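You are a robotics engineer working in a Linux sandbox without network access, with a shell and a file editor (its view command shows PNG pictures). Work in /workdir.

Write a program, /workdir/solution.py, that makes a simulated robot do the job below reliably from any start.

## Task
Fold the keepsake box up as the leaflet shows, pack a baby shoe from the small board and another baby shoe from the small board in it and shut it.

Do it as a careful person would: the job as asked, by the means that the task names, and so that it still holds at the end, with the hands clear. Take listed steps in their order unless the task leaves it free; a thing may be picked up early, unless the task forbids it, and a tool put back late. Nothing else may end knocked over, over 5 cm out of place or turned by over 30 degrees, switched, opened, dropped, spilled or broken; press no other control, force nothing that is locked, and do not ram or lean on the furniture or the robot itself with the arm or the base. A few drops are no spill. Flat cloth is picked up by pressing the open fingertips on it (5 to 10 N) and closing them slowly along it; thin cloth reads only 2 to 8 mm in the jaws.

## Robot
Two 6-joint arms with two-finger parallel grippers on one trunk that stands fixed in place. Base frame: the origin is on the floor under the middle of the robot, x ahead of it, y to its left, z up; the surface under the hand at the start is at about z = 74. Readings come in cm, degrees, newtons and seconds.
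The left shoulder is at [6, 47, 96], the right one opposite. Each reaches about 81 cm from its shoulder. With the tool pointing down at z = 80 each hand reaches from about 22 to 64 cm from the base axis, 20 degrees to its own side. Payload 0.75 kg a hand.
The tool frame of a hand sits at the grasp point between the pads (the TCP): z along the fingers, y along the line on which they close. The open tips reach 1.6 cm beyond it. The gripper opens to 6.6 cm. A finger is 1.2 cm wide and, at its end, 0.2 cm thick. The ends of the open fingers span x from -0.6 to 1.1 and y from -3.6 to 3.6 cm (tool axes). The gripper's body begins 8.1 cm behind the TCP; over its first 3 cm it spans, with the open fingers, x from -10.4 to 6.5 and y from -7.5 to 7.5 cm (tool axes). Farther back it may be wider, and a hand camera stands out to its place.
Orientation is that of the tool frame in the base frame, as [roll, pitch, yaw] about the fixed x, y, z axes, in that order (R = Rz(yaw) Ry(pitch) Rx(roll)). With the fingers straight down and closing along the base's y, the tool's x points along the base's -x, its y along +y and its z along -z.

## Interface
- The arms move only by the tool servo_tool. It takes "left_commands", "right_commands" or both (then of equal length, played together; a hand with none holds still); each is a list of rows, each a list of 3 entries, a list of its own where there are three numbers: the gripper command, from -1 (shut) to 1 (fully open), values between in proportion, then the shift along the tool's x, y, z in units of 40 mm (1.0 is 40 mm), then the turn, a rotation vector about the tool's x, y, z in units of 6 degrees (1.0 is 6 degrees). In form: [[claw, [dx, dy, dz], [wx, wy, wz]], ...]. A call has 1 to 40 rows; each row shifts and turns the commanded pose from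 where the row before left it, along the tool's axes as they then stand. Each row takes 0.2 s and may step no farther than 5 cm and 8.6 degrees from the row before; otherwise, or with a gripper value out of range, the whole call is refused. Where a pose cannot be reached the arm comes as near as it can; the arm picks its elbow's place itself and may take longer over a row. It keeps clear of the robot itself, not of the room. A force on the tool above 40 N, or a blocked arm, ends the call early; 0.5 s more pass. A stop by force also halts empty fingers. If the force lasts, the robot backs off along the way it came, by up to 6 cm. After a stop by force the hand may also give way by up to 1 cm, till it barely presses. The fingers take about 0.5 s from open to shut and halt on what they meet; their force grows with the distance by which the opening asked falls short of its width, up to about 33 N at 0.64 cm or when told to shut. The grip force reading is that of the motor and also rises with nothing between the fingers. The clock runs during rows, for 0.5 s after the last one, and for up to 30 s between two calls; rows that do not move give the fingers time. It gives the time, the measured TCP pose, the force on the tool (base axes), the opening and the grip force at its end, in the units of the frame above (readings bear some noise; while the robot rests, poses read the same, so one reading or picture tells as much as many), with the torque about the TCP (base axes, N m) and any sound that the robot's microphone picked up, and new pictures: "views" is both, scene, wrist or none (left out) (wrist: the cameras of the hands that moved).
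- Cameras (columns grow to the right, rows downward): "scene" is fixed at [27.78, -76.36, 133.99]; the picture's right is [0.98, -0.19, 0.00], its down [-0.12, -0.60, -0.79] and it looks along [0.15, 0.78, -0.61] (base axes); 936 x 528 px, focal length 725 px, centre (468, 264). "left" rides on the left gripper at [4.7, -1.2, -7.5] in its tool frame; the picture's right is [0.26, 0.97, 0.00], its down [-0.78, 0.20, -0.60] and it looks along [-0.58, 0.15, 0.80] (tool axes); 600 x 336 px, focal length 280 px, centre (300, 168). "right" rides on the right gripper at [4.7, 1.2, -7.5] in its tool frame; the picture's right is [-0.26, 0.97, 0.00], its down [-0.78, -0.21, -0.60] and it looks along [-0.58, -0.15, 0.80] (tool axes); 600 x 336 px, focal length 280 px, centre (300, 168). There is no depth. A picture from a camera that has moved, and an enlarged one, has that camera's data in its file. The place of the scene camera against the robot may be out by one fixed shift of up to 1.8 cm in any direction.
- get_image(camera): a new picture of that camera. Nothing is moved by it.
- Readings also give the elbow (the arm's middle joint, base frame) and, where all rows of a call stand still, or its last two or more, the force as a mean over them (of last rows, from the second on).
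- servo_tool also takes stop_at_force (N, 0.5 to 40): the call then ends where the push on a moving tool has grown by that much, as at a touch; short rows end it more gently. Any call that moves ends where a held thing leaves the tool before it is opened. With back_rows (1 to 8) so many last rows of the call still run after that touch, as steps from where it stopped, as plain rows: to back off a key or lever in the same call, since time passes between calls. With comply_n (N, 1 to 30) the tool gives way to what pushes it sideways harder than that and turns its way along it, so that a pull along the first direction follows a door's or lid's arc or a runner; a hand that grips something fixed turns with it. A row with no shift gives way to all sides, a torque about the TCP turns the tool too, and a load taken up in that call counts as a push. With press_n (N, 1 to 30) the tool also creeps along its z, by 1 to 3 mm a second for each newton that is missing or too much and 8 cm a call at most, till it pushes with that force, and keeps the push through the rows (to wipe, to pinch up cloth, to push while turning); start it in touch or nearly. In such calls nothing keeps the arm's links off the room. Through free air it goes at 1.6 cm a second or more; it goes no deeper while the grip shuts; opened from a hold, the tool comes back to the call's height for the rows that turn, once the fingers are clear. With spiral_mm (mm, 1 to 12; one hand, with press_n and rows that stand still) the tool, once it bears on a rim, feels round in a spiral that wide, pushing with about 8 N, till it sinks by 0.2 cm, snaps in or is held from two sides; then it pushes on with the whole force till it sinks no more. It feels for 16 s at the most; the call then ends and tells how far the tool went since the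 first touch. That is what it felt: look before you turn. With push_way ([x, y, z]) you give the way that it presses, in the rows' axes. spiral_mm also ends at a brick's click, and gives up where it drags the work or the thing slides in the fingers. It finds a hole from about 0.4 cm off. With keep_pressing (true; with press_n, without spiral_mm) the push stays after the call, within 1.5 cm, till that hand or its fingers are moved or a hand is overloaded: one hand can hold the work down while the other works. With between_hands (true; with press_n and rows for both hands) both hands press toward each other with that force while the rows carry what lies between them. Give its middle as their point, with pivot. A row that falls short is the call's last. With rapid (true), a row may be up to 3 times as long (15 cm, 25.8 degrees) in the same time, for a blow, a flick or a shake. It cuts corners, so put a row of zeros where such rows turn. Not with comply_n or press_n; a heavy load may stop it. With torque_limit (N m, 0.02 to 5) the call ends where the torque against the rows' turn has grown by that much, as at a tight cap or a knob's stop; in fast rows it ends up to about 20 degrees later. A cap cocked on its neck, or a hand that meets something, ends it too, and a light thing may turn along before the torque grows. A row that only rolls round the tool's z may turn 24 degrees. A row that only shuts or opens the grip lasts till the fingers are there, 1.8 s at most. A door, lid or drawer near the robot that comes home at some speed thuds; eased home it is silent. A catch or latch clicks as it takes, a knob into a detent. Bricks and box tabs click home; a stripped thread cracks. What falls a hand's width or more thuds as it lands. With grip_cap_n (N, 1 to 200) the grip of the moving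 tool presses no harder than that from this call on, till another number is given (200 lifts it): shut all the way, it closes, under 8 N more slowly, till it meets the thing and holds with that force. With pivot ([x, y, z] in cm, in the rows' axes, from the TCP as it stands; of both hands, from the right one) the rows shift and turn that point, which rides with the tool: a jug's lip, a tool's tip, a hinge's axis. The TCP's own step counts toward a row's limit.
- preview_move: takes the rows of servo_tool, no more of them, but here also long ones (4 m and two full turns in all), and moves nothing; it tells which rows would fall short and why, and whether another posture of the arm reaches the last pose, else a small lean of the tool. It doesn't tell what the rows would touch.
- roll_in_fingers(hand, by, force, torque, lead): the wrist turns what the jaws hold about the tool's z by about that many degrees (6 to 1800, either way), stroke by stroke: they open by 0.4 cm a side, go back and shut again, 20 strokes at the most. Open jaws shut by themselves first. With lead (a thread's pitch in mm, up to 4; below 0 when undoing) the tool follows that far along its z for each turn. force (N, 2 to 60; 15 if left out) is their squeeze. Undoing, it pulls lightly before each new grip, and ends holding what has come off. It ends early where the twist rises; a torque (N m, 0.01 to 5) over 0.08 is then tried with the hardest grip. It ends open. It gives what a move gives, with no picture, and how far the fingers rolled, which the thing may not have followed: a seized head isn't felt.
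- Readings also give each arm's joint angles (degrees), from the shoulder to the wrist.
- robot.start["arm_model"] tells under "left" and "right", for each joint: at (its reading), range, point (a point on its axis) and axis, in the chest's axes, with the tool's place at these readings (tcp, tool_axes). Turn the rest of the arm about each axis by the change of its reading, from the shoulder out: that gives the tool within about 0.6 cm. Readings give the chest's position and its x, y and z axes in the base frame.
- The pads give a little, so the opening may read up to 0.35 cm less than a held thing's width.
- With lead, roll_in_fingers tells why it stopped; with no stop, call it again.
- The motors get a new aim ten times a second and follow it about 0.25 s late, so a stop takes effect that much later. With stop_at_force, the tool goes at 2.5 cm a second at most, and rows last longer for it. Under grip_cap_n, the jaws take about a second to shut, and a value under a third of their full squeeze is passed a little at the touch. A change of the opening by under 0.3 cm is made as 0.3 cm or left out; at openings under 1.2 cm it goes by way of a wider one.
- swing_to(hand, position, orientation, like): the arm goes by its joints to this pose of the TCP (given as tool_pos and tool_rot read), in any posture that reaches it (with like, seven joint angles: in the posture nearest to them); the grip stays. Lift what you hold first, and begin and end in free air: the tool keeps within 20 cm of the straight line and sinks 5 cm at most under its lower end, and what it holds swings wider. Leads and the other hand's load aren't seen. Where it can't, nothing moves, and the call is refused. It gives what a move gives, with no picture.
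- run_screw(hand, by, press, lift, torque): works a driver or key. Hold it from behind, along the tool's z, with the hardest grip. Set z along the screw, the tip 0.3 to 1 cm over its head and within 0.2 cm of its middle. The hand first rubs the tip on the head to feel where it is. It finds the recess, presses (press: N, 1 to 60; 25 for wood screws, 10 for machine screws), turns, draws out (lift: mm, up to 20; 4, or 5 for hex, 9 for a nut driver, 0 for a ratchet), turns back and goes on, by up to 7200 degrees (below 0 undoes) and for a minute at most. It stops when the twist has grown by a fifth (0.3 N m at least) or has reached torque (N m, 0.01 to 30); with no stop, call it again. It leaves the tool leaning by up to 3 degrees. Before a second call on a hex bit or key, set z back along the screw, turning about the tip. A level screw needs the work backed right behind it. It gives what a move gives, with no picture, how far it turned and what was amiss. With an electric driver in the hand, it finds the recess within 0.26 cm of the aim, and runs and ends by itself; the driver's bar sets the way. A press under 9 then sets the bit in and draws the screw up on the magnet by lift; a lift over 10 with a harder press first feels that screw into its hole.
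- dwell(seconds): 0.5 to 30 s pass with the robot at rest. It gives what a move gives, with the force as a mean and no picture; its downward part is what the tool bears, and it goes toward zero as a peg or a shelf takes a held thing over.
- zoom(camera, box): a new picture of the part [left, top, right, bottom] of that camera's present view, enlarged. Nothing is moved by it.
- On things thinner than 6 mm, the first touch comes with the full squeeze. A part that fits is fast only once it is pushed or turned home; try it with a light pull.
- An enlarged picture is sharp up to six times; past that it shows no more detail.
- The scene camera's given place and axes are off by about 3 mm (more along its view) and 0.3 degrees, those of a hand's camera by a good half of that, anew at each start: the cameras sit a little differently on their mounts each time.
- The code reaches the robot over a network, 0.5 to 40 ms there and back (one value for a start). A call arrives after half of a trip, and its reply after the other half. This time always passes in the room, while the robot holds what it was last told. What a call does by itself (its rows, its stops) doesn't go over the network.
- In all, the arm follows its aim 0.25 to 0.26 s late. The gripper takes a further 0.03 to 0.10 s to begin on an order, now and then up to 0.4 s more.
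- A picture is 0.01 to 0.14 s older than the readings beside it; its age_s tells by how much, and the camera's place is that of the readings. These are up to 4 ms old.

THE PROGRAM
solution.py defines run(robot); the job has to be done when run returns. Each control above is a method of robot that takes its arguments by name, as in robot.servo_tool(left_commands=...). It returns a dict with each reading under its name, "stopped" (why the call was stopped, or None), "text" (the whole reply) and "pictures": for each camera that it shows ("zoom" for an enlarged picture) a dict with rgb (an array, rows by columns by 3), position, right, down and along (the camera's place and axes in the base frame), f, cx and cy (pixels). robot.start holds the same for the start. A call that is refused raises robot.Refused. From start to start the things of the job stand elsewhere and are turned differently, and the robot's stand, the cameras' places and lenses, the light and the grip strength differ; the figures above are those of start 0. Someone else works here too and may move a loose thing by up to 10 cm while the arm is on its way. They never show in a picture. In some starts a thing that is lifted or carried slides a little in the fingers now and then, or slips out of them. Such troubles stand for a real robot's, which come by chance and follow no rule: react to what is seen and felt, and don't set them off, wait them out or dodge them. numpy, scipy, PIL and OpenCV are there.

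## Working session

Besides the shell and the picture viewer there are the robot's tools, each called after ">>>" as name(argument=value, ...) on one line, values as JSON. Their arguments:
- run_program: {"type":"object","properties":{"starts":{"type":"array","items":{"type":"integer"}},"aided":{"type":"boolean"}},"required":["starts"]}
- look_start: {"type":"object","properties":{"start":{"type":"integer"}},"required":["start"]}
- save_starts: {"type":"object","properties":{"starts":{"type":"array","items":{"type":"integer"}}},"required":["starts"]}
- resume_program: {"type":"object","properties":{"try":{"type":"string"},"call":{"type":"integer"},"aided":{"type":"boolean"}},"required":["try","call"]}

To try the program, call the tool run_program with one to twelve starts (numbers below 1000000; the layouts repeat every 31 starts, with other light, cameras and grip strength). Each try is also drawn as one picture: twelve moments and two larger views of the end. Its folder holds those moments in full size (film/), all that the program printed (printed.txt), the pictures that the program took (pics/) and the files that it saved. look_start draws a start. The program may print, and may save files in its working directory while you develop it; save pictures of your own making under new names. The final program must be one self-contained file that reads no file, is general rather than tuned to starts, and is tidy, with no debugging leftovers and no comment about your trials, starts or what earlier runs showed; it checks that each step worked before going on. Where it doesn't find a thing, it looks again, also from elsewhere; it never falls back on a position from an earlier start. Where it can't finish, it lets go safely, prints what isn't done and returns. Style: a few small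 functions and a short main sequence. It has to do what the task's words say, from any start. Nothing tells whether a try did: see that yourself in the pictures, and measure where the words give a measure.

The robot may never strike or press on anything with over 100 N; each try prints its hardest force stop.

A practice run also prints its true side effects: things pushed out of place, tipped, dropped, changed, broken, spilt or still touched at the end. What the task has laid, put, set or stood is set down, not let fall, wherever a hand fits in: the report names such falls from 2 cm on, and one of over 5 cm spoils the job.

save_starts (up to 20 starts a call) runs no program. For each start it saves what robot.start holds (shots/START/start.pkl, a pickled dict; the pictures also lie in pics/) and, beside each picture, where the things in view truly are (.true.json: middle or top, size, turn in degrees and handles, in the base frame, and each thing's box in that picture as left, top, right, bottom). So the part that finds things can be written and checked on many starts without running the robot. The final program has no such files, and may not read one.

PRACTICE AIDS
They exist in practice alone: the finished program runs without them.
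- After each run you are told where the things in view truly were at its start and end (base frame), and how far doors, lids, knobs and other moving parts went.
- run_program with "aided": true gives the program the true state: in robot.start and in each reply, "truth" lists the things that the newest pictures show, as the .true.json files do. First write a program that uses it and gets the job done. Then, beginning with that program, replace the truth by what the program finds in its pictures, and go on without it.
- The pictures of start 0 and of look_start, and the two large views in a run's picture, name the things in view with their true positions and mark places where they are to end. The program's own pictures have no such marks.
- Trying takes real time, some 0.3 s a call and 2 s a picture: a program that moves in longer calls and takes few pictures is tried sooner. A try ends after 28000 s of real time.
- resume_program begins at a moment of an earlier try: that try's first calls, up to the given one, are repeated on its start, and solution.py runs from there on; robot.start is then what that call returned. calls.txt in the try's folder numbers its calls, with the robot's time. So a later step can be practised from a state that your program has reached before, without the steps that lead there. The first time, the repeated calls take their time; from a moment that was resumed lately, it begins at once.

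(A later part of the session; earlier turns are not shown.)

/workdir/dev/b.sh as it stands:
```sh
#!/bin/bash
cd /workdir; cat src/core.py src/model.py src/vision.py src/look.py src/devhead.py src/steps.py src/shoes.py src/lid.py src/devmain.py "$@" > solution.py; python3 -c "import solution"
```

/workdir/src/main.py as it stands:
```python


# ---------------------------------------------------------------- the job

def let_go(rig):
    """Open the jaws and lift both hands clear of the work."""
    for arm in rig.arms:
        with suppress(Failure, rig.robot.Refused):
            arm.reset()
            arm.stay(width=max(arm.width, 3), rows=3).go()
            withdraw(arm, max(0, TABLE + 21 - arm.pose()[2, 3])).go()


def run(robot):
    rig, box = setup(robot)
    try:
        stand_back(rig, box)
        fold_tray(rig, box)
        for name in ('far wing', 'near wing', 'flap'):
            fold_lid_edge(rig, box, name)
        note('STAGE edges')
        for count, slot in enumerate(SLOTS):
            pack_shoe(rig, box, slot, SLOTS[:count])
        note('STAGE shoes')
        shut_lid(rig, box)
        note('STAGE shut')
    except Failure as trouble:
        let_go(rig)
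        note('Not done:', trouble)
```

```bash
cd /workdir; cat src/steps.py
```

```text
# ---------------------------------------------------------------- basic moves

def between(stages):
    """The moves that lead through a table of stages, whose last column counts them."""
    return [row[:-1] for a, b in zip(stages, stages[1:]) for row in np.linspace(a, b, b[-1] + 1)[1:]]


def hover(arm, G, width, height=8):
    """Queue a move to a place above the pose G."""
    return arm.swing(pose(height * UP) @ G, width)


def approach(rig, box, arm, target, width, height=8):
    """Hover over the pose that target() gives, and give that pose as it is after a last look."""
    hover(arm, target(), width, height).go()
    if all(each.free for each in rig.arms):
        confirm(rig, box)
    return target()


def withdraw(arm, height=8):
    """Queue a move off the work, straight up."""
    arm.shift(apply(arm.pose(), TIP) - apply(arm.goal(), TIP), load=0)
    arm.free, arm.lead = True, np.zeros(3)
    return arm.shift(height * UP, step=1.5)


def stand_back(rig, box, *names):
    """Take both hands off the work and look at it, if need be from several places."""
    for aside in (0, 5 * UP + 4 * X, 5 * UP - 4 * X):
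        for arm in rig.arms:
            if not arm.free:
                withdraw(arm)
            park(arm, box, aside)
        rig.go()
        with suppress(Failure):
            return look(rig, box, *names)
        search(box, hand_views(rig), [box.place + [x, y, 0] for x in (-10, 0, 10) for y in (-10, 0, 10)])
    raise Failure('the box was not found again')


def press(arm, G, force):
    """Queue a gentle landing at the pose G that ends with the given push."""
    arm.free = False
    arm.to(pose(1.5 * UP) @ G, step=2).to(pose(.1 * UP) @ G, step=.5)
    return arm.stay(load=-force * UP, rows=3)


def touching(arm, p):
    """Pose of the shut fingertips at p, leaning toward the shoulder as far as the reach demands."""
    home = (arm.chain.points[1] - p) * [1, 1, 0]
    return tool(p, leaning(home, np.interp(np.linalg.norm(home), [46, 54, 64], [0, 20, 31]), home))


def hold(rig, box, arm, spot, lean=None, force=13):
    """Press the shut fingertips on a spot of the flat card; with a lean, they leave room for the other hand."""
    def target():
        B = box.frame()
        p, side = apply(B, [*spot, CARD]), arm.sign * B[:3, 1]
        return touching(arm, p) if lean is None else tool(p, leaning(side, lean, -side))
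    press(arm, approach(rig, box, arm, target, 0), force).go()


def drag(rig, box, place):
    """Slide the flat box to a place under the fingertips of both hands."""
    halfway = placed(*(box.place + place) / 2)
    for arm, v in zip(rig.arms, (11, -19)):
        hold(rig, box, arm, (np.clip(36 - apply(halfway, v * Y)[0], -4, 4), v), force=11)
    spots = [apply(np.linalg.inv(box.frame()) @ arm.pose(), TIP)[:2] for arm in rig.arms]
    start, change = box.place, place - box.place
    count = int(max(np.linalg.norm(change[:2]) / 3, abs(change[2]) / 8)) + 1
    for share in np.arange(1, count + 5) / count:
        box.place = start + min(share, 1) * change
        goals = [apply(box.frame(), [*spot, CARD + .1]) for spot in spots]
        for arm, p in zip(rig.arms, goals):
            arm.to(touching(arm, p + arm.lead), rows=4)
        rig.go()
        misses = [(p - apply(arm.pose(), TIP)) * [1, 1, 0] for arm, p in zip(rig.arms, goals)]
        note('drag', *misses, *[np.array(a.reading('ft_force')) for a in rig.arms], truth(rig.last).get('place'))
        if share >= 1 and np.abs(misses).max() < .3:
            break
        for arm, miss in zip(rig.arms, misses):
            arm.lead = np.clip(arm.lead + .8 * miss, -1.5, 1.5)


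def carry(rig, box, place):
    """Take a side wall in the right hand's jaws and slide the box to a place."""
    arm, ACT = rig.right, ['near wall', 'far wall', 'near back ear', 'near front ear']
    grip = tool([-8.15 if box.angles['near wall'] > 70 else 8.15, 0, 3.5], leaning(-Y, 20, Y))
    G = approach(rig, box, arm, lambda: box.frame() @ grip, 3.5, 6)
    arm.to(G, step=1.5).go()
    arm.free = False
    arm.to(G, width=0, rows=6)
    box.place = place
    arm.to(box.frame() @ grip, step=2, turn=3).stay(rows=2).go()
    arm.stay(width=3.5, rows=4).go()


def move_box(rig, box, place):
    """Bring the box to the place (x, y, yaw) at which the next step is within reach."""
    for count in range(5):
        if np.all(np.abs(box.place - place) < np.array([.8, 1.2, 3.5]) * (1 + count / 4)):
            return
        (carry if box.angles['far wall'] > 70 else drag)(rig, box, np.array(place, float))
        stand_back(rig, box)
    raise Failure('the box does not slide into place')


def insist(rig, box, action, done, what):
    """Repeat an action until the pictures show that it has worked."""
    for count in range(5):
        try:
            action(count)
        except Failure as trouble:
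            note('TROUBLE', trouble)
            for arm in rig.arms:
                arm.reset()
        if done():
            return
    raise Failure(what)


# ---------------------------------------------------------------- folding

# Stages of raising a panel: its angle; tilt, roll and yaw of the hand; push toward the crease; how far
# the fingertip is in from the edge and along it; and the number of moves.
WALK_UNDER = [(0, 4, 0, 11, 8, 0, 0, 0), (.6, 4, 0, 11, 8, 0, 0, 1), (1.15, 4, 24, 11, 8, 0, 0, 5),
              (1.15, 10, 24, -9, 8, 0, 0, 2), (1.15, 10, 4, -9, 8, 0, 0, 4), (1.15, 10, 4, 11, 8, 0, 0, 2),
              (1.15, 14, 24, 11, 8, 0, 0, 4), (2.6, 14, 24, 0, 8, 0, 0, 2)]
LIFT = [(21, 17, 18, 0, 6, 0, 0, 4), (35, 17, 18, 0, 5, 0, 0, 2)]
SWING_UP = LIFT + [(55, 15, 20, 0, 2, .4, 0, 2), (90, 3, 24, 0, 0, 1, 1.2, 3)]
FLAP_UP = LIFT + [(55, 19, 14, 0, 2, .4, 0, 2), (95, 22, 8, 0, 0, 1, 0, 3)]
CURL_UP = [(15, 22, 16, 0, 5, 0, 0, 3), (40, 38, 12, 0, 2, .5, 0, 4), (100, 25, 8, 0, 0, 1, -4, 7), (178, 25, 0, 0, 0, 1, -4.5, 8)]
NARROWING = {'flap': ([50, 110], [OPEN, 3]), 'inner': ([110, 165], [OPEN, 4])}     # angles, and the opening at each
FRONT = ('front', 'top', 'inner')
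LOCKED = {'front': 90, 'top': 81, 'inner': 99, 'far wall': 90, 'near wall': 90, 'far front ear': 90, 'near front ear': 90}


def springback(angle):
    """The angle at which a crease comes to rest after it was bent to the given one."""
    return max(0, .66 * angle - 10)


def curled(angle):
    """How a bend of the inner wall's edge is shared among the three creases of the front."""
    front = np.interp(angle, [0, 40, 100, 116, 150, 180], [0, 25, 85, 91, 91, 84])
    inner = np.interp(angle, [0, 40, 100, 116], [0, 7, 7, 12])
    return dict(front=front, top=angle - front - inner, inner=inner)


def raise_panel(box, arm, name, lean, along, stages):
    """Walk one fingertip under the edge of a panel that lies on the table, and swing the panel up.

    The corners of the fingertip lift the cut edge in turn by friction, while the hand rolls toward `lean`
    and back, until the finger is under the card.
    """
    point, out, span = crease(name)
    edge = point + span * out + along * lean - CARD / 2 * UP
    B = box.frame()[:3, :3]
    upright = frame(-UP, -lean)
    outer = upright.T @ out / 2
    shares = curled if name == 'inner' else lambda angle: {name: angle}
    per_cm = 1 / (1 + .63 * (name == 'inner')) * 5.5 / span
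    drop = gone = 0
    before = dict(box.angles)

    def opening():
        return np.interp(sum(box.angles[panel] for panel in shares(0)), *NARROWING.get(name, ([0], [OPEN])))

    def tip(T):
        return apply(T, TIP + opening() * outer) - abs(T[2, 0]) / 2 * UP

    def hand(angle, tilt, roll, yaw, inset, aside=0):
        box.angles.update(shares(angle))
        p = apply(box.frame(name), edge - inset * out + aside * lean) + (drop + max(0, angle - 90) / 400) * UP
        R = B @ rot(yaw * np.cross(lean, out)) @ rot(tilt * np.cross(UP, out)) @ rot(roll * np.cross(UP, lean)) @ upright
        return pose(p - tip(pose(0, R)), R)

    start = sum(before[panel] for panel in shares(0))
    walk = [(angle * per_cm, *rest) for angle, *rest in WALK_UNDER]
    moves = between(walk + stages)
    if start < 4:
        G = hand(0, 4, 0, 11, -1)
        press(hover(arm, G, OPEN), G, 1.5).go(); log('down', arm, box, [name])
        drop = tip(arm.pose())[2] - TABLE
        arm.to(hand(0, 4, 0, 11, 0), load=-2 * B @ out - 2 * UP, step=.3).stay(load=-8 * B @ out - 2 * UP, rows=3).go(); log('push', arm, box, list(shares(0)))
    else:
        moves = [[*move[:4], 0, max(move[5], .8), move[6]] for move in moves if move[0] > max(2, start - 20)]
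        G = hand(*moves[0][:4], -1.5, moves[0][6])
        hover(arm, G, opening()).to(G, step=1.5).go()
    for angle, tilt, roll, yaw, push, inset, aside in moves:
        G = hand(angle, tilt, roll, yaw, inset + gone * min(1, push / 4), aside)
        R = box.frame(name)[:3, :3]
        load = R @ (np.interp(angle, [0, 40, 135, 150], [0, 4, 4, 4 if name == 'inner' else 13]) * UP - push * out)
        axes = [R[:, 2], R @ out] if angle > 90 and name != 'inner' else [R[:, 2]]
        arm.follow(G, axes, load=load, width=opening(), step=.8, turn=3, rows=2).go()
        ahead = (push > 3) * (tip(G) - tip(arm.pose())) @ R @ out * (not FAKE)
        gone += .6 * ahead
        if ahead > .65 or gone > 1.5:
            log(f'LOST {angle:.1f} {tilt:.0f} {roll:.0f} {yaw:.0f} ahead{ahead:.2f} g{gone:.2f}', arm, box, list(shares(0)))
            box.angles.update(before)
            raise Failure(f'the finger slipped off the {name}')
        if VERB and angle<25: t=tip(arm.pose())-tip(G); print(f"{angle:.1f} t{tilt:.0f} r{roll:.0f} y{yaw:.0f} | a={truth(arm.rig.last).get(name,-9):.1f} z={tip(arm.pose())[2]-TABLE:.2f} dz={t[2]:.2f} dr={t@B@out:.2f} da={t@B@lean:.2f} g={gone:.2f} lead={arm.lead[2]:.2f} rot{rotvec(arm.pose()[:3,:3]@G[:3,:3].T)} F{np.array(arm.reading('ft_force'))}")
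        if np.isclose(angle, walk[-1][0]) and name != 'inner':
            log(f'walked g{gone:.2f}', arm, box, [name])
            box.place[:2] -= (gone - .2) * (B @ out)[:2]
            gone = .2
    for _ in range(4 * (name != 'inner')):
        arm.follow(G, axes, rows=8).go()
    log(f'peak{angle:.0f} lead{arm.lead@R[:,2]:.2f} miss{(tip(arm.pose())-tip(G))@R[:,2]:.2f}', arm, box, list(shares(0)))
    peaks = shares(angle)
    for angle in np.linspace(angle, springback(angle) - 10 - 30 * (name == 'inner'), 7)[1:]:
        arm.to(hand(angle, tilt, roll, 0, np.clip(angle / 60 - .7, 0, 1), aside), load=0, width=opening(), step=1.2)
    withdraw(arm).go()
    box.angles.update({panel: springback(peak) for panel, peak in peaks.items()})


def fold_wall(rig, box, side):
    left, right = rig.arms
    name = f'{side} wall'
    arm, other, place, spot = (right, left, [35, -9, 0], (0, 1.5)) if side == 'far' else (left, right, [40.5, -8.2, -12], (1, -2))

    def action(count):
        move_box(rig, box, place)
        hold(rig, box, other, spot, 30)
        confirm(rig, box)
        peak = 153 + 6 * (box.angles[name] > 60)
        raise_panel(box, arm, name, arm.sign * Y, 2, SWING_UP + [(peak, 6, 26, 0, 0, 1, 2, 7)])
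        box.angles.update({ear: -18 for ear in EARS if ear.startswith(side)})

    def done():
        stand_back(rig, box, name)
        return box.angles[name] > 83

    insist(rig, box, action, done, f'the {name} is not up')


def turn_ear(box, arm, side, end, peak):
    """Take an ear in the jaws from above and turn it in about its crease."""
    s, e = (1 if side == 'far' else -1), (1 if end == 'front' else -1)
    name, wall = f'{side} {end} ear', f'{side} wall'
    spot = np.array([s * 11.1, e * 11.5, CARD / 2])
    start = max(0, box.angles[name])
    grip = tool(spot, frame(-s * X + .1 * (s + e > 0) * Y, s * e * Y))
    jaws = box.frame(name, start) @ grip
    hover(arm, jaws, OPEN, 6).to(jaws, step=1.5).go(); log('around', arm, box, [name, wall])
    arm.free = False
    arm.to(jaws, width=0, rows=8).stay(rows=2).go(); log('clamp', arm, box, [name, wall])
    for angle in np.linspace(start, peak, 20)[1:]:
        arm.to(box.frame(name, angle) @ grip, turn=8)
    arm.go(); arm.rig.wait(7); log(f'peak{peak:.0f}', arm, box, [name, wall])
    for angle in np.linspace(peak, springback(peak), 10)[1:]:
        arm.to(box.frame(name, angle) @ grip, turn=8)
    arm.stay(width=4, rows=3).go(); log('open', arm, box, [name, wall])
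    box.angles[name] = springback(peak)
    withdraw(arm, 6).go()


def fold_ear(rig, box, side, end):
    left, right = rig.arms
    name = f'{side} {end} ear'
    arm, other, spot = {'near back ear': (right, left, (0, 12)), 'near front ear': (left, right, (0, -12)),
                        'far front ear': (right, left, (-3, 18)), 'far back ear': (right, left, (-2, 12))}[name]

    def action(count):
        move_box(rig, box, [38, -4.5, 0] if side == 'near' else [33.5, -15.5, 0])
        hold(rig, box, other, spot, 14)
        confirm(rig, box)
        turn_ear(box, arm, side, end, 155)

    def done():
        stand_back(rig, box, name)
        return box.angles[name] > 76

    insist(rig, box, action, done, f'the {name} is not folded in')


ALL=['front', 'top', 'inner','far wall','near wall','far front ear','near front ear','tilt']


def roll_over(rig, box):
    """Turn the top of the front wall in over the ears and pinch it until its tabs click into the floor."""
    arm, B = rig.left, box.frame()
    outward = B[:3, 1]

    def jaws(front, top, inner, spot, backed, clear=0):
        box.angles.update(front=front, top=top, inner=inner)
        inside = apply(box.frame('inner'), [-4, spot, -clear])
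        behind = apply(box.frame('front'), [-4, 8 + min(4, inside[2] - TABLE - np.interp(inner, [10, 60], [1, 0])), -.15])
        outside = backed * behind + (1 - backed) * (inside + 5.4 * outward - 3.6 * UP)
        across = unit(outside - inside)
        R = rot(-np.interp(front + top + inner, [150, 230], [0, 10]) * across) @ frame(np.cross(across, B[:3, 0]), -B[:3, 0])
        return dict(G=tool((outside + inside) / 2, R), width=np.linalg.norm(outside - inside))

    found = [box.angles[name] for name in FRONT]
    first = jaws(*found, 18.6, 0, 1.5)
    hover(arm, first['G'], first['width'], 5).to(**first, step=1.5).go(); log('over', arm, box, ALL)
    stages = [  # angles of the three creases, spot on the inner wall, share of the outer finger, push inward and down, moves
        (*found, 18.6, 0, 0, 0, 0), (70, 60, 5, 18.6, 0, 2, 1, 2), (80, 75, 8, 18.6, 0, 3, 2, 2), (82, 85, 10, 18.6, 1, 3, 4, 2),
        (90, 88, 10, 18.6, 1, 4, 5, 2), (90, 95, 40, 18.8, 1, 2, 5, 3), (90, 97, 60, 19.2, 1, 0, 6, 3)]
    for *where, inward, down in between(stages):
        arm.follow(**jaws(*where), load=-inward * outward - down * UP, step=.7, turn=3).go()
        log(f'roll{np.array(where)} lead{arm.lead}', arm, box, ALL)
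    rig.heard = []
    G = tool(apply(B, [-4, 7.8, 1.1]), arm.goal()[:3, :3])
    for twist in (0, 0, 4, -4, 0):
        arm.to(G @ pose(0, rot(twist * UP)), width=0, load=6 * outward + 3 * UP, rows=6).go(); log('pinch', arm, box, ALL)
        if arm.reading('grip_width') < 1.15 and not twist:
            break
    arm.stay(load=0, rows=3).go(grip_cap_n=7); log('light', arm, box, ALL)
    for down in (6, 10, 14, 18):
        if len(rig.heard) > 1 or apply(arm.pose(), TIP)[2] < TABLE + .5:
            break
        arm.stay(load=-down * UP, rows=4).go(); log('down', arm, box, ALL)
    arm.stay(width=4, load=0, rows=3).go(grip_cap_n=200); log('open', arm, box, ALL)
    box.angles.update(LOCKED if rig.heard or FAKE else dict(front=60, top=70, inner=30))
    withdraw(arm, 7).go()


def fold_front(rig, box):
    left, right = rig.arms

    def steady():
        move_box(rig, box, [35, -8.5, 0])
        hold(rig, box, right, (2.4, -2.3), 20)
        confirm(rig, box)

    def curl(count):
        steady()
        raise_panel(box, left, 'inner', X, 1, CURL_UP)

    def is_curled():
        stand_back(rig, box, 'front', 'top')
        return box.angles['front'] > 30 or FAKE

    def latch(count):
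        hold(rig, box, right, (2.4, -2.3), 20)
        confirm(rig, box)
        roll_over(rig, box)

    def is_latched():
        stand_back(rig, box, *FRONT)
        return box.angles['front'] > 79

    insist(rig, box, curl, is_curled, 'the front wall is not up')
    insist(rig, box, latch, is_latched, 'the front wall is not locked')
    box.angles.update(LOCKED)
    box.locked.update(LOCKED)


def fold_lid_edge(rig, box, name):
    left, right = rig.arms
    wing = SWING_UP + [(160, 6, 26, 0, 0, 1, 1.5, 7)]
    place, lean, stages, least = {'far wing': ([33, 7, 0], -Y, wing, 86), 'near wing': ([32.5, 5.4, 21], -Y, wing, 86),
                                  'flap': ([32, 6.5, 8], X, FLAP_UP, 42)}[name]

    def action(count):
        move_box(rig, box, place)
        hold(rig, box, left, (0, -18), 33, force=16)
        confirm(rig, box)
        raise_panel(box, right, name, lean, -.5, stages)

    def done():
        stand_back(rig, box, name)
        return box.angles[name] > least

    insist(rig, box, action, done, f'the {name} is not up')
    if name != 'flap':
        box.angles[name] = min(box.angles[name], 97)
        box.locked.add(name)


def fold_tray(rig, box):
    for side in ('far', 'near'):
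        fold_wall(rig, box, side)
    note('STAGE sides')
    for side, end in (('near', 'back'), ('near', 'front'), ('far', 'front'), ('far', 'back')):
        fold_ear(rig, box, side, end)
    note('STAGE ears')
    fold_front(rig, box)
    note('STAGE front')
```

```bash
cd /workdir; cat src/shoes.py src/lid.py
```

```text
# ---------------------------------------------------------------- the shoes

SLOTS = (-3.6, 2.)      # where the shoes lie across the box
SHOE_MIDDLE = TABLE + 2.3


def shoes_in(view, box, filled=()):
    """The shoes in a picture, apart from those in the filled slots: middle, long axis and length of each."""
    x, y = np.meshgrid(np.arange(15, 70, .2), np.arange(-20, 55, .2), indexing='ij')
    points = np.stack([x, y, np.full(x.shape, SHOE_MIDDLE)], -1)
    u, v, _ = np.moveaxis(apply(np.linalg.inv(box.frame()), points), -1, 0)
    pink = (sample(view.pink, view.pixels(points)) > .5) & ((points - view.camera[:3, 3]) @ view.camera[:3, 2] > 2)
    for slot in filled:
        pink &= (np.abs(u) > 7.5) | (np.abs(v - slot) > 3.1)
    pink = cv2.morphologyEx(pink.astype(np.uint8), cv2.MORPH_CLOSE, np.ones((5, 5), np.uint8))
    shoes = []
    for outline in cv2.findContours(pink, cv2.RETR_EXTERNAL, cv2.CHAIN_APPROX_NONE)[0]:
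        hull = cv2.moments(cv2.convexHull(outline))
        if hull['m00'] * .04 > 10:
            angle = np.arctan2(2 * hull['mu11'], hull['mu02'] - hull['mu20']) / 2
            R = rot(np.degrees(angle) * UP)
            spread = points[outline[:, 0, 1], outline[:, 0, 0]] @ R
            shoes.append((R @ (spread.min(0) + spread.max(0)) / 2, R[:, 0], np.ptp(spread, axis=0)[:2], hull['m00'] * .04))
    return shoes


def shoe_grip(arm, middle, axis):
    """The pose that grips a shoe across its middle, leaning along it as far as the reach demands."""
    home = (arm.chain.points[1] - middle) * [1, 1, 0]
    side = axis * np.sign(axis @ (unit(home) - X))
    lean = np.interp(np.linalg.norm(home), [50, 62], [0, 25]) * (side @ unit(home))
    return tool(middle - .5 * UP, leaning(side, lean, side)), side


def overlook(rig, box, G, side, height, filled):
    """The shoes that the left hand sees from above and a little behind the pose G."""
    rig.left.swing(pose(height * UP + (1 + height / 2.5) * side) @ G, OPEN).go()
    rig.wait(.5)
    view = View(rig.picture('left'), rig.left)
    shoes = shoes_in(view, box, filled)
    keep(f'shoe{rig.robot.n:04d}', [view], got=(box.place, dict(box.angles)), truth=dict(rig.robot.known), shoes=rig.robot.shoes)
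    note('shoes', *[f"{m[:2]} {np.degrees(np.arctan(a[1] / a[0])):.0f} {size} {area:.0f} |" for m, a, size, area in shoes], 'true', rig.robot.shoes)
    return shoes


def find_shoe(rig, box, filled, shoes):
    """Look round for a shoe that is not packed yet, unless some are in sight, and follow it till the hand is over it."""
    arm = rig.left
    for x, y, side in ((36, 26, -X), (47, 30, -X), (38, 34, Y), (34, 14, -X), (30, 40, -X), (44, 14, Y), (36, 26, -X)):
        shoes = shoes or overlook(rig, box, tool([x, y, TABLE], frame(-UP, side)), side, 20, filled)
        for height in (14, 7, 7, 7, 7):
            if not shoes:
                break
            middle, axis, *_ = min(shoes, key=lambda shoe: np.linalg.norm(shoe[0] - apply(arm.pose(), TIP)))
            shoes = overlook(rig, box, *shoe_grip(arm, middle, axis), height, filled)
            for shoe in shoes:
                if height < 10 and np.linalg.norm(shoe[0] - middle) < 1.5:
                    return shoe[:2]
    raise Failure('no shoe was found')


def put_shoe(rig, box, middle, axis, slot):
    """Take a shoe across its middle and set it down in a slot of the box."""
    arm = rig.left
    G, side = shoe_grip(arm, middle, axis)
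    in_hand = np.linalg.inv(pose(middle, np.column_stack([-side, np.cross(side, UP), UP]))) @ G

    def held():
        return 2.5 < arm.reading('grip_width') < 5.8

    def carried(G, **how):
        if not arm.to(G, **how).go() or not held():
            raise Failure('the shoe is not in the jaws')
        log('carried', arm, box, ['x']); note(apply(arm.pose(), TIP) - apply(G, TIP), rig.robot.shoes)

    def target(height):
        return box.frame() @ pose([0, slot, SHOE_MIDDLE - TABLE + height]) @ in_hand

    arm.to(pose(3.5 * UP) @ G).go()
    arm.to(G, step=1).go(); log('around', arm, box, ['x']); note(apply(arm.pose(), TIP) - apply(G, TIP))
    arm.to(G, width=0, rows=8).go(grip_cap_n=14); log('grip', arm, box, ['x']); note(apply(arm.pose(), TIP) - apply(G, TIP), arm.reading('grasp_force'))
    try:
        carried(pose(7.5 * UP) @ G, step=1.5)
        carried(target(7.4))
        look(rig, box)
        carried(target(7.1))
        carried(target(1.1), step=1.2)
        carried(target(-.2), step=.4)
    except Failure:
        arm.reset()
        if held():
            arm.shift((G[2, 3] + 8 - arm.goal()[2, 3]) * UP).to(pose(8 * UP) @ G).to(G, step=1).go()
        raise
    finally:
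        arm.stay(width=max(arm.reading('grip_width'), 3) + 1.3, rows=2).stay(rows=3).go(grip_cap_n=200); log('open', arm, box, ['x'])
        withdraw(arm, 7).go()


def pack_shoe(rig, box, slot, filled):
    stray = []

    def action(count):
        put_shoe(rig, box, *find_shoe(rig, box, filled, stray), slot)

    def done():
        stand_back(rig, box)
        B = box.frame()
        stray[:] = overlook(rig, box, tool(apply(B, [0, slot, 2]), frame(-UP, -B[:3, 0])), -B[:3, 0], 14, filled)
        return any(np.all(np.abs(apply(np.linalg.inv(B), shoe[0])[:2] - [0, slot]) < [2, 1.4])
                   and abs(shoe[1] @ B[:3, 0]) > .9 for shoe in stray)

    insist(rig, box, action, done, 'a shoe is not packed')


# ---------------------------------------------------------------- the lid

LID = ['back', 'lid', 'flap', 'far wing', 'near wing', 'far wall', 'near wall', 'far back ear', 'near back ear', 'tilt']


def swung(box, angle):
    """Share a whole turn of the lid between its two creases."""
    back = min(max(.55 * angle, angle - 14), 90)
    box.angles.update(back=back, lid=angle - back)


def at_front(box, p, lean, offset=0):
    """Pose of the left hand that reaches the point p from the front of the box."""
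    outward = box.frame()[:3, 1]
    return tool(p, leaning(outward, lean, -outward), offset)


def lift_lid(rig, box):
    """Lift the lid by its flap, so that it stays clear of the table."""
    arm, grip = rig.right, tool([0, -31, CARD / 2], frame(Y, -X)); ACT = ['flap', 'top', 'inner', 'front']
    G = box.frame('flap') @ grip
    arm.swing(G @ pose(-6 * UP), 4).to(G, step=1.5).go()
    arm.free = False
    arm.to(G, width=0, rows=6).go(); log('clamp', arm, box, LID)
    for angles in (np.linspace(0, 75, 14)[1:], np.linspace(70, 35, 6)):
        for angle in angles:
            swung(box, angle)
            arm.to(box.frame('flap') @ grip)
        arm.stay(rows=5).go(); log('lift', arm, box, LID)
    arm.stay(width=5, rows=3).go()
    arm.free = True
    park(arm.shift(-6 * arm.goal()[:3, 2]), box).go()
    box.angles.update(back=22, lid=0)
    look(rig, box, 'back')
    if box.angles['back'] < 12:
        raise Failure('the lid was not lifted')


def push_lid_over(rig, box):
    """Push the lid up and over with the right hand, which ends with one finger on it and one against the back wall."""
    left, right = rig.arms
    B = box.frame(); ACT = ['lid', 'back', 'top', 'inner', 'front']

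    def behind(p, lean, width):
        return dict(G=tool(p, B[:3, :3] @ leaning(-Y, lean, -X), width / 2 * Y), width=width)

    def on_lid(angle, clear=0):
        swung(box, angle)
        p = apply(box.frame('lid'), [0, np.interp(angle, [30, 65, 132], [-27.5, -27, -20.7]), -.1 - clear])
        return behind(p, np.interp(angle, [30, 80, 132], [40, 30, 34]), np.interp(angle, [70, 115], [0, OPEN]))

    start = box.angles['back'] + box.angles['lid']
    start = min(start, 12 + start / 2)
    G = on_lid(start, 1)['G']
    hover(right, pose(-4 * B[:3, 1]) @ G, 0, 9).shift(-9 * UP).to(G).go(); log('behind', right, box, LID)
    right.free = False
    for angle in np.linspace(start, 132, 24)[1:]:
        right.to(**on_lid(angle), step=1.5)
    right.stay(load=-2 * UP, rows=2).go(); log('push', right, box, LID)
    park(withdraw(left, 1.5).shift(7 * B[:3, 1] + 3 * UP), box).go(); log('left off', right, box, LID)
    p = apply(B, [0, -3.3, 8.75])
    right.to(**behind(p, 34, OPEN), step=.5).to(**behind(p, 44, 6.25), rows=4).go(); log('lowered', right, box, LID)
    box.angles['lid'] = 60
    look(rig, box, 'lid')


def tuck_flap(box, left, right, extra):
    """Bend the flap in with the left hand while the right one lowers the lid."""
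    start, G = box.angles['lid'], right.goal(); ACT = ['flap', 'lid', 'back', 'top', 'inner', 'front']

    def on_flap(lid, flap, at, clear=0):
        box.angles.update(back=90, lid=max(lid, start), flap=flap + extra)
        return at_front(box, apply(box.frame('flap'), [0, -28.97 - at, -clear]), 35, X / 2)

    left.swing(on_flap(0, 45, 2.7, 5), 0).to(on_flap(0, 45, 2.7, 2), step=1.5).go(); log('front', left, box, LID)
    stages = [  # angles of the lid and the flap, distance of the finger from their crease, push, moves
        (59, 45, 2.7, 0, 0), (59, 85, 2.6, 2, 3), (62, 107, 2.7, 3, 3), (73, 107, 2.8, 3, 3), (79, 102, 1.8, 3, 2)]
    for lid, flap, at, push in between(stages):
        left.follow(on_flap(lid, flap, at), load=push * box.frame('flap')[:3, 2], step=.7, rows=3)
        before, after = 4.4 / np.tan(np.radians([start, box.angles['lid']]))
        right.to(pose((after - before) * UP) @ G, rows=3).go()
        log(f'tuck{lid:.0f},{flap:.0f} lead{left.lead}', left, box, LID)
    left.shift(3 * box.frame()[:3, 1] + UP, load=0, step=1).go()
    withdraw(left, 3)


def flap_is_in(rig, box):
    """Look down on the front wall, over which a flap that has missed the box would jut out."""
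    B = box.frame()
    rig.left.to(at_front(box, apply(B, [0, 10, 16]), 25), width=OPEN).go(); log('left off', rig.right, box, LID)
    rig.wait(.5)
    if FAKE==1: return True
    view = View(rig.picture('left'), rig.left)
    spots = view.pixels(apply(B, [[u, 9.3, 6] for u in np.linspace(-5, 5, 21)]))
    keep(f'flap{rig.robot.n:04d}', [view], got=(box.place, dict(box.angles)), truth=dict(rig.robot.known)); note('flap out', sample(view.card, spots).mean(), sample(view.wood, spots).mean())
    return sample(view.card, spots).sum() <= sample(view.wood, spots).sum()


def press_lid(rig, box):
    left, right = rig.arms; ACT = ['flap', 'lid', 'back', 'top', 'inner', 'front']
    G = at_front(box, apply(box.frame(), [0, 5.5, 5.95]), 35)
    left.to(pose(4 * UP) @ G, width=0)
    for _ in range(3):
        left.follow(G, [UP], load=-2 * UP, step=.5, rows=4).go(); log('press', left, box, LID)
    park(withdraw(right), box).go(); log('press', left, box, LID)
    box.angles.update(back=88, lid=92, flap=88)
    stand_back(rig, box)
    rig.wait(5)
    look(rig, box, 'back', 'lid'); log('shut', None, box, LID)


def shut_lid(rig, box):
    left, right = rig.arms

    def bring_over(count):
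        if count:
            stand_back(rig, box, 'back', 'lid')
        if box.angles['back'] < 12:
            move_box(rig, box, [35, -5, 0])
        press(left, approach(rig, box, left, lambda: at_front(box, apply(box.frame(), [0, 7.4, 6]), 45), 0), 8).go()
        confirm(rig, box); log('hold', left, box, LID)
        if box.angles['back'] < 12:
            lift_lid(rig, box)
        push_lid_over(rig, box)

    def tuck(count):
        if count:
            park(left, box)
            right.to(astride, step=.5).go(); log('raised', right, box, LID)
            box.angles['flap'] = 58
            look(rig, box, 'lid')
        if box.angles['lid'] < 72:
            tuck_flap(box, left, right, 3 * count)

    insist(rig, box, bring_over, lambda: 45 < box.angles['lid'] < 72, 'the lid is not over the box')
    astride = right.goal()
    insist(rig, box, tuck, lambda: flap_is_in(rig, box), 'the flap is not tucked in')
    press_lid(rig, box)
    if box.angles['back'] + box.angles['lid'] < 172:
        raise Failure('the lid does not stay shut')
```

```bash
cd /workdir; dev/b.sh src/main.py
```

```text
(no output)
```

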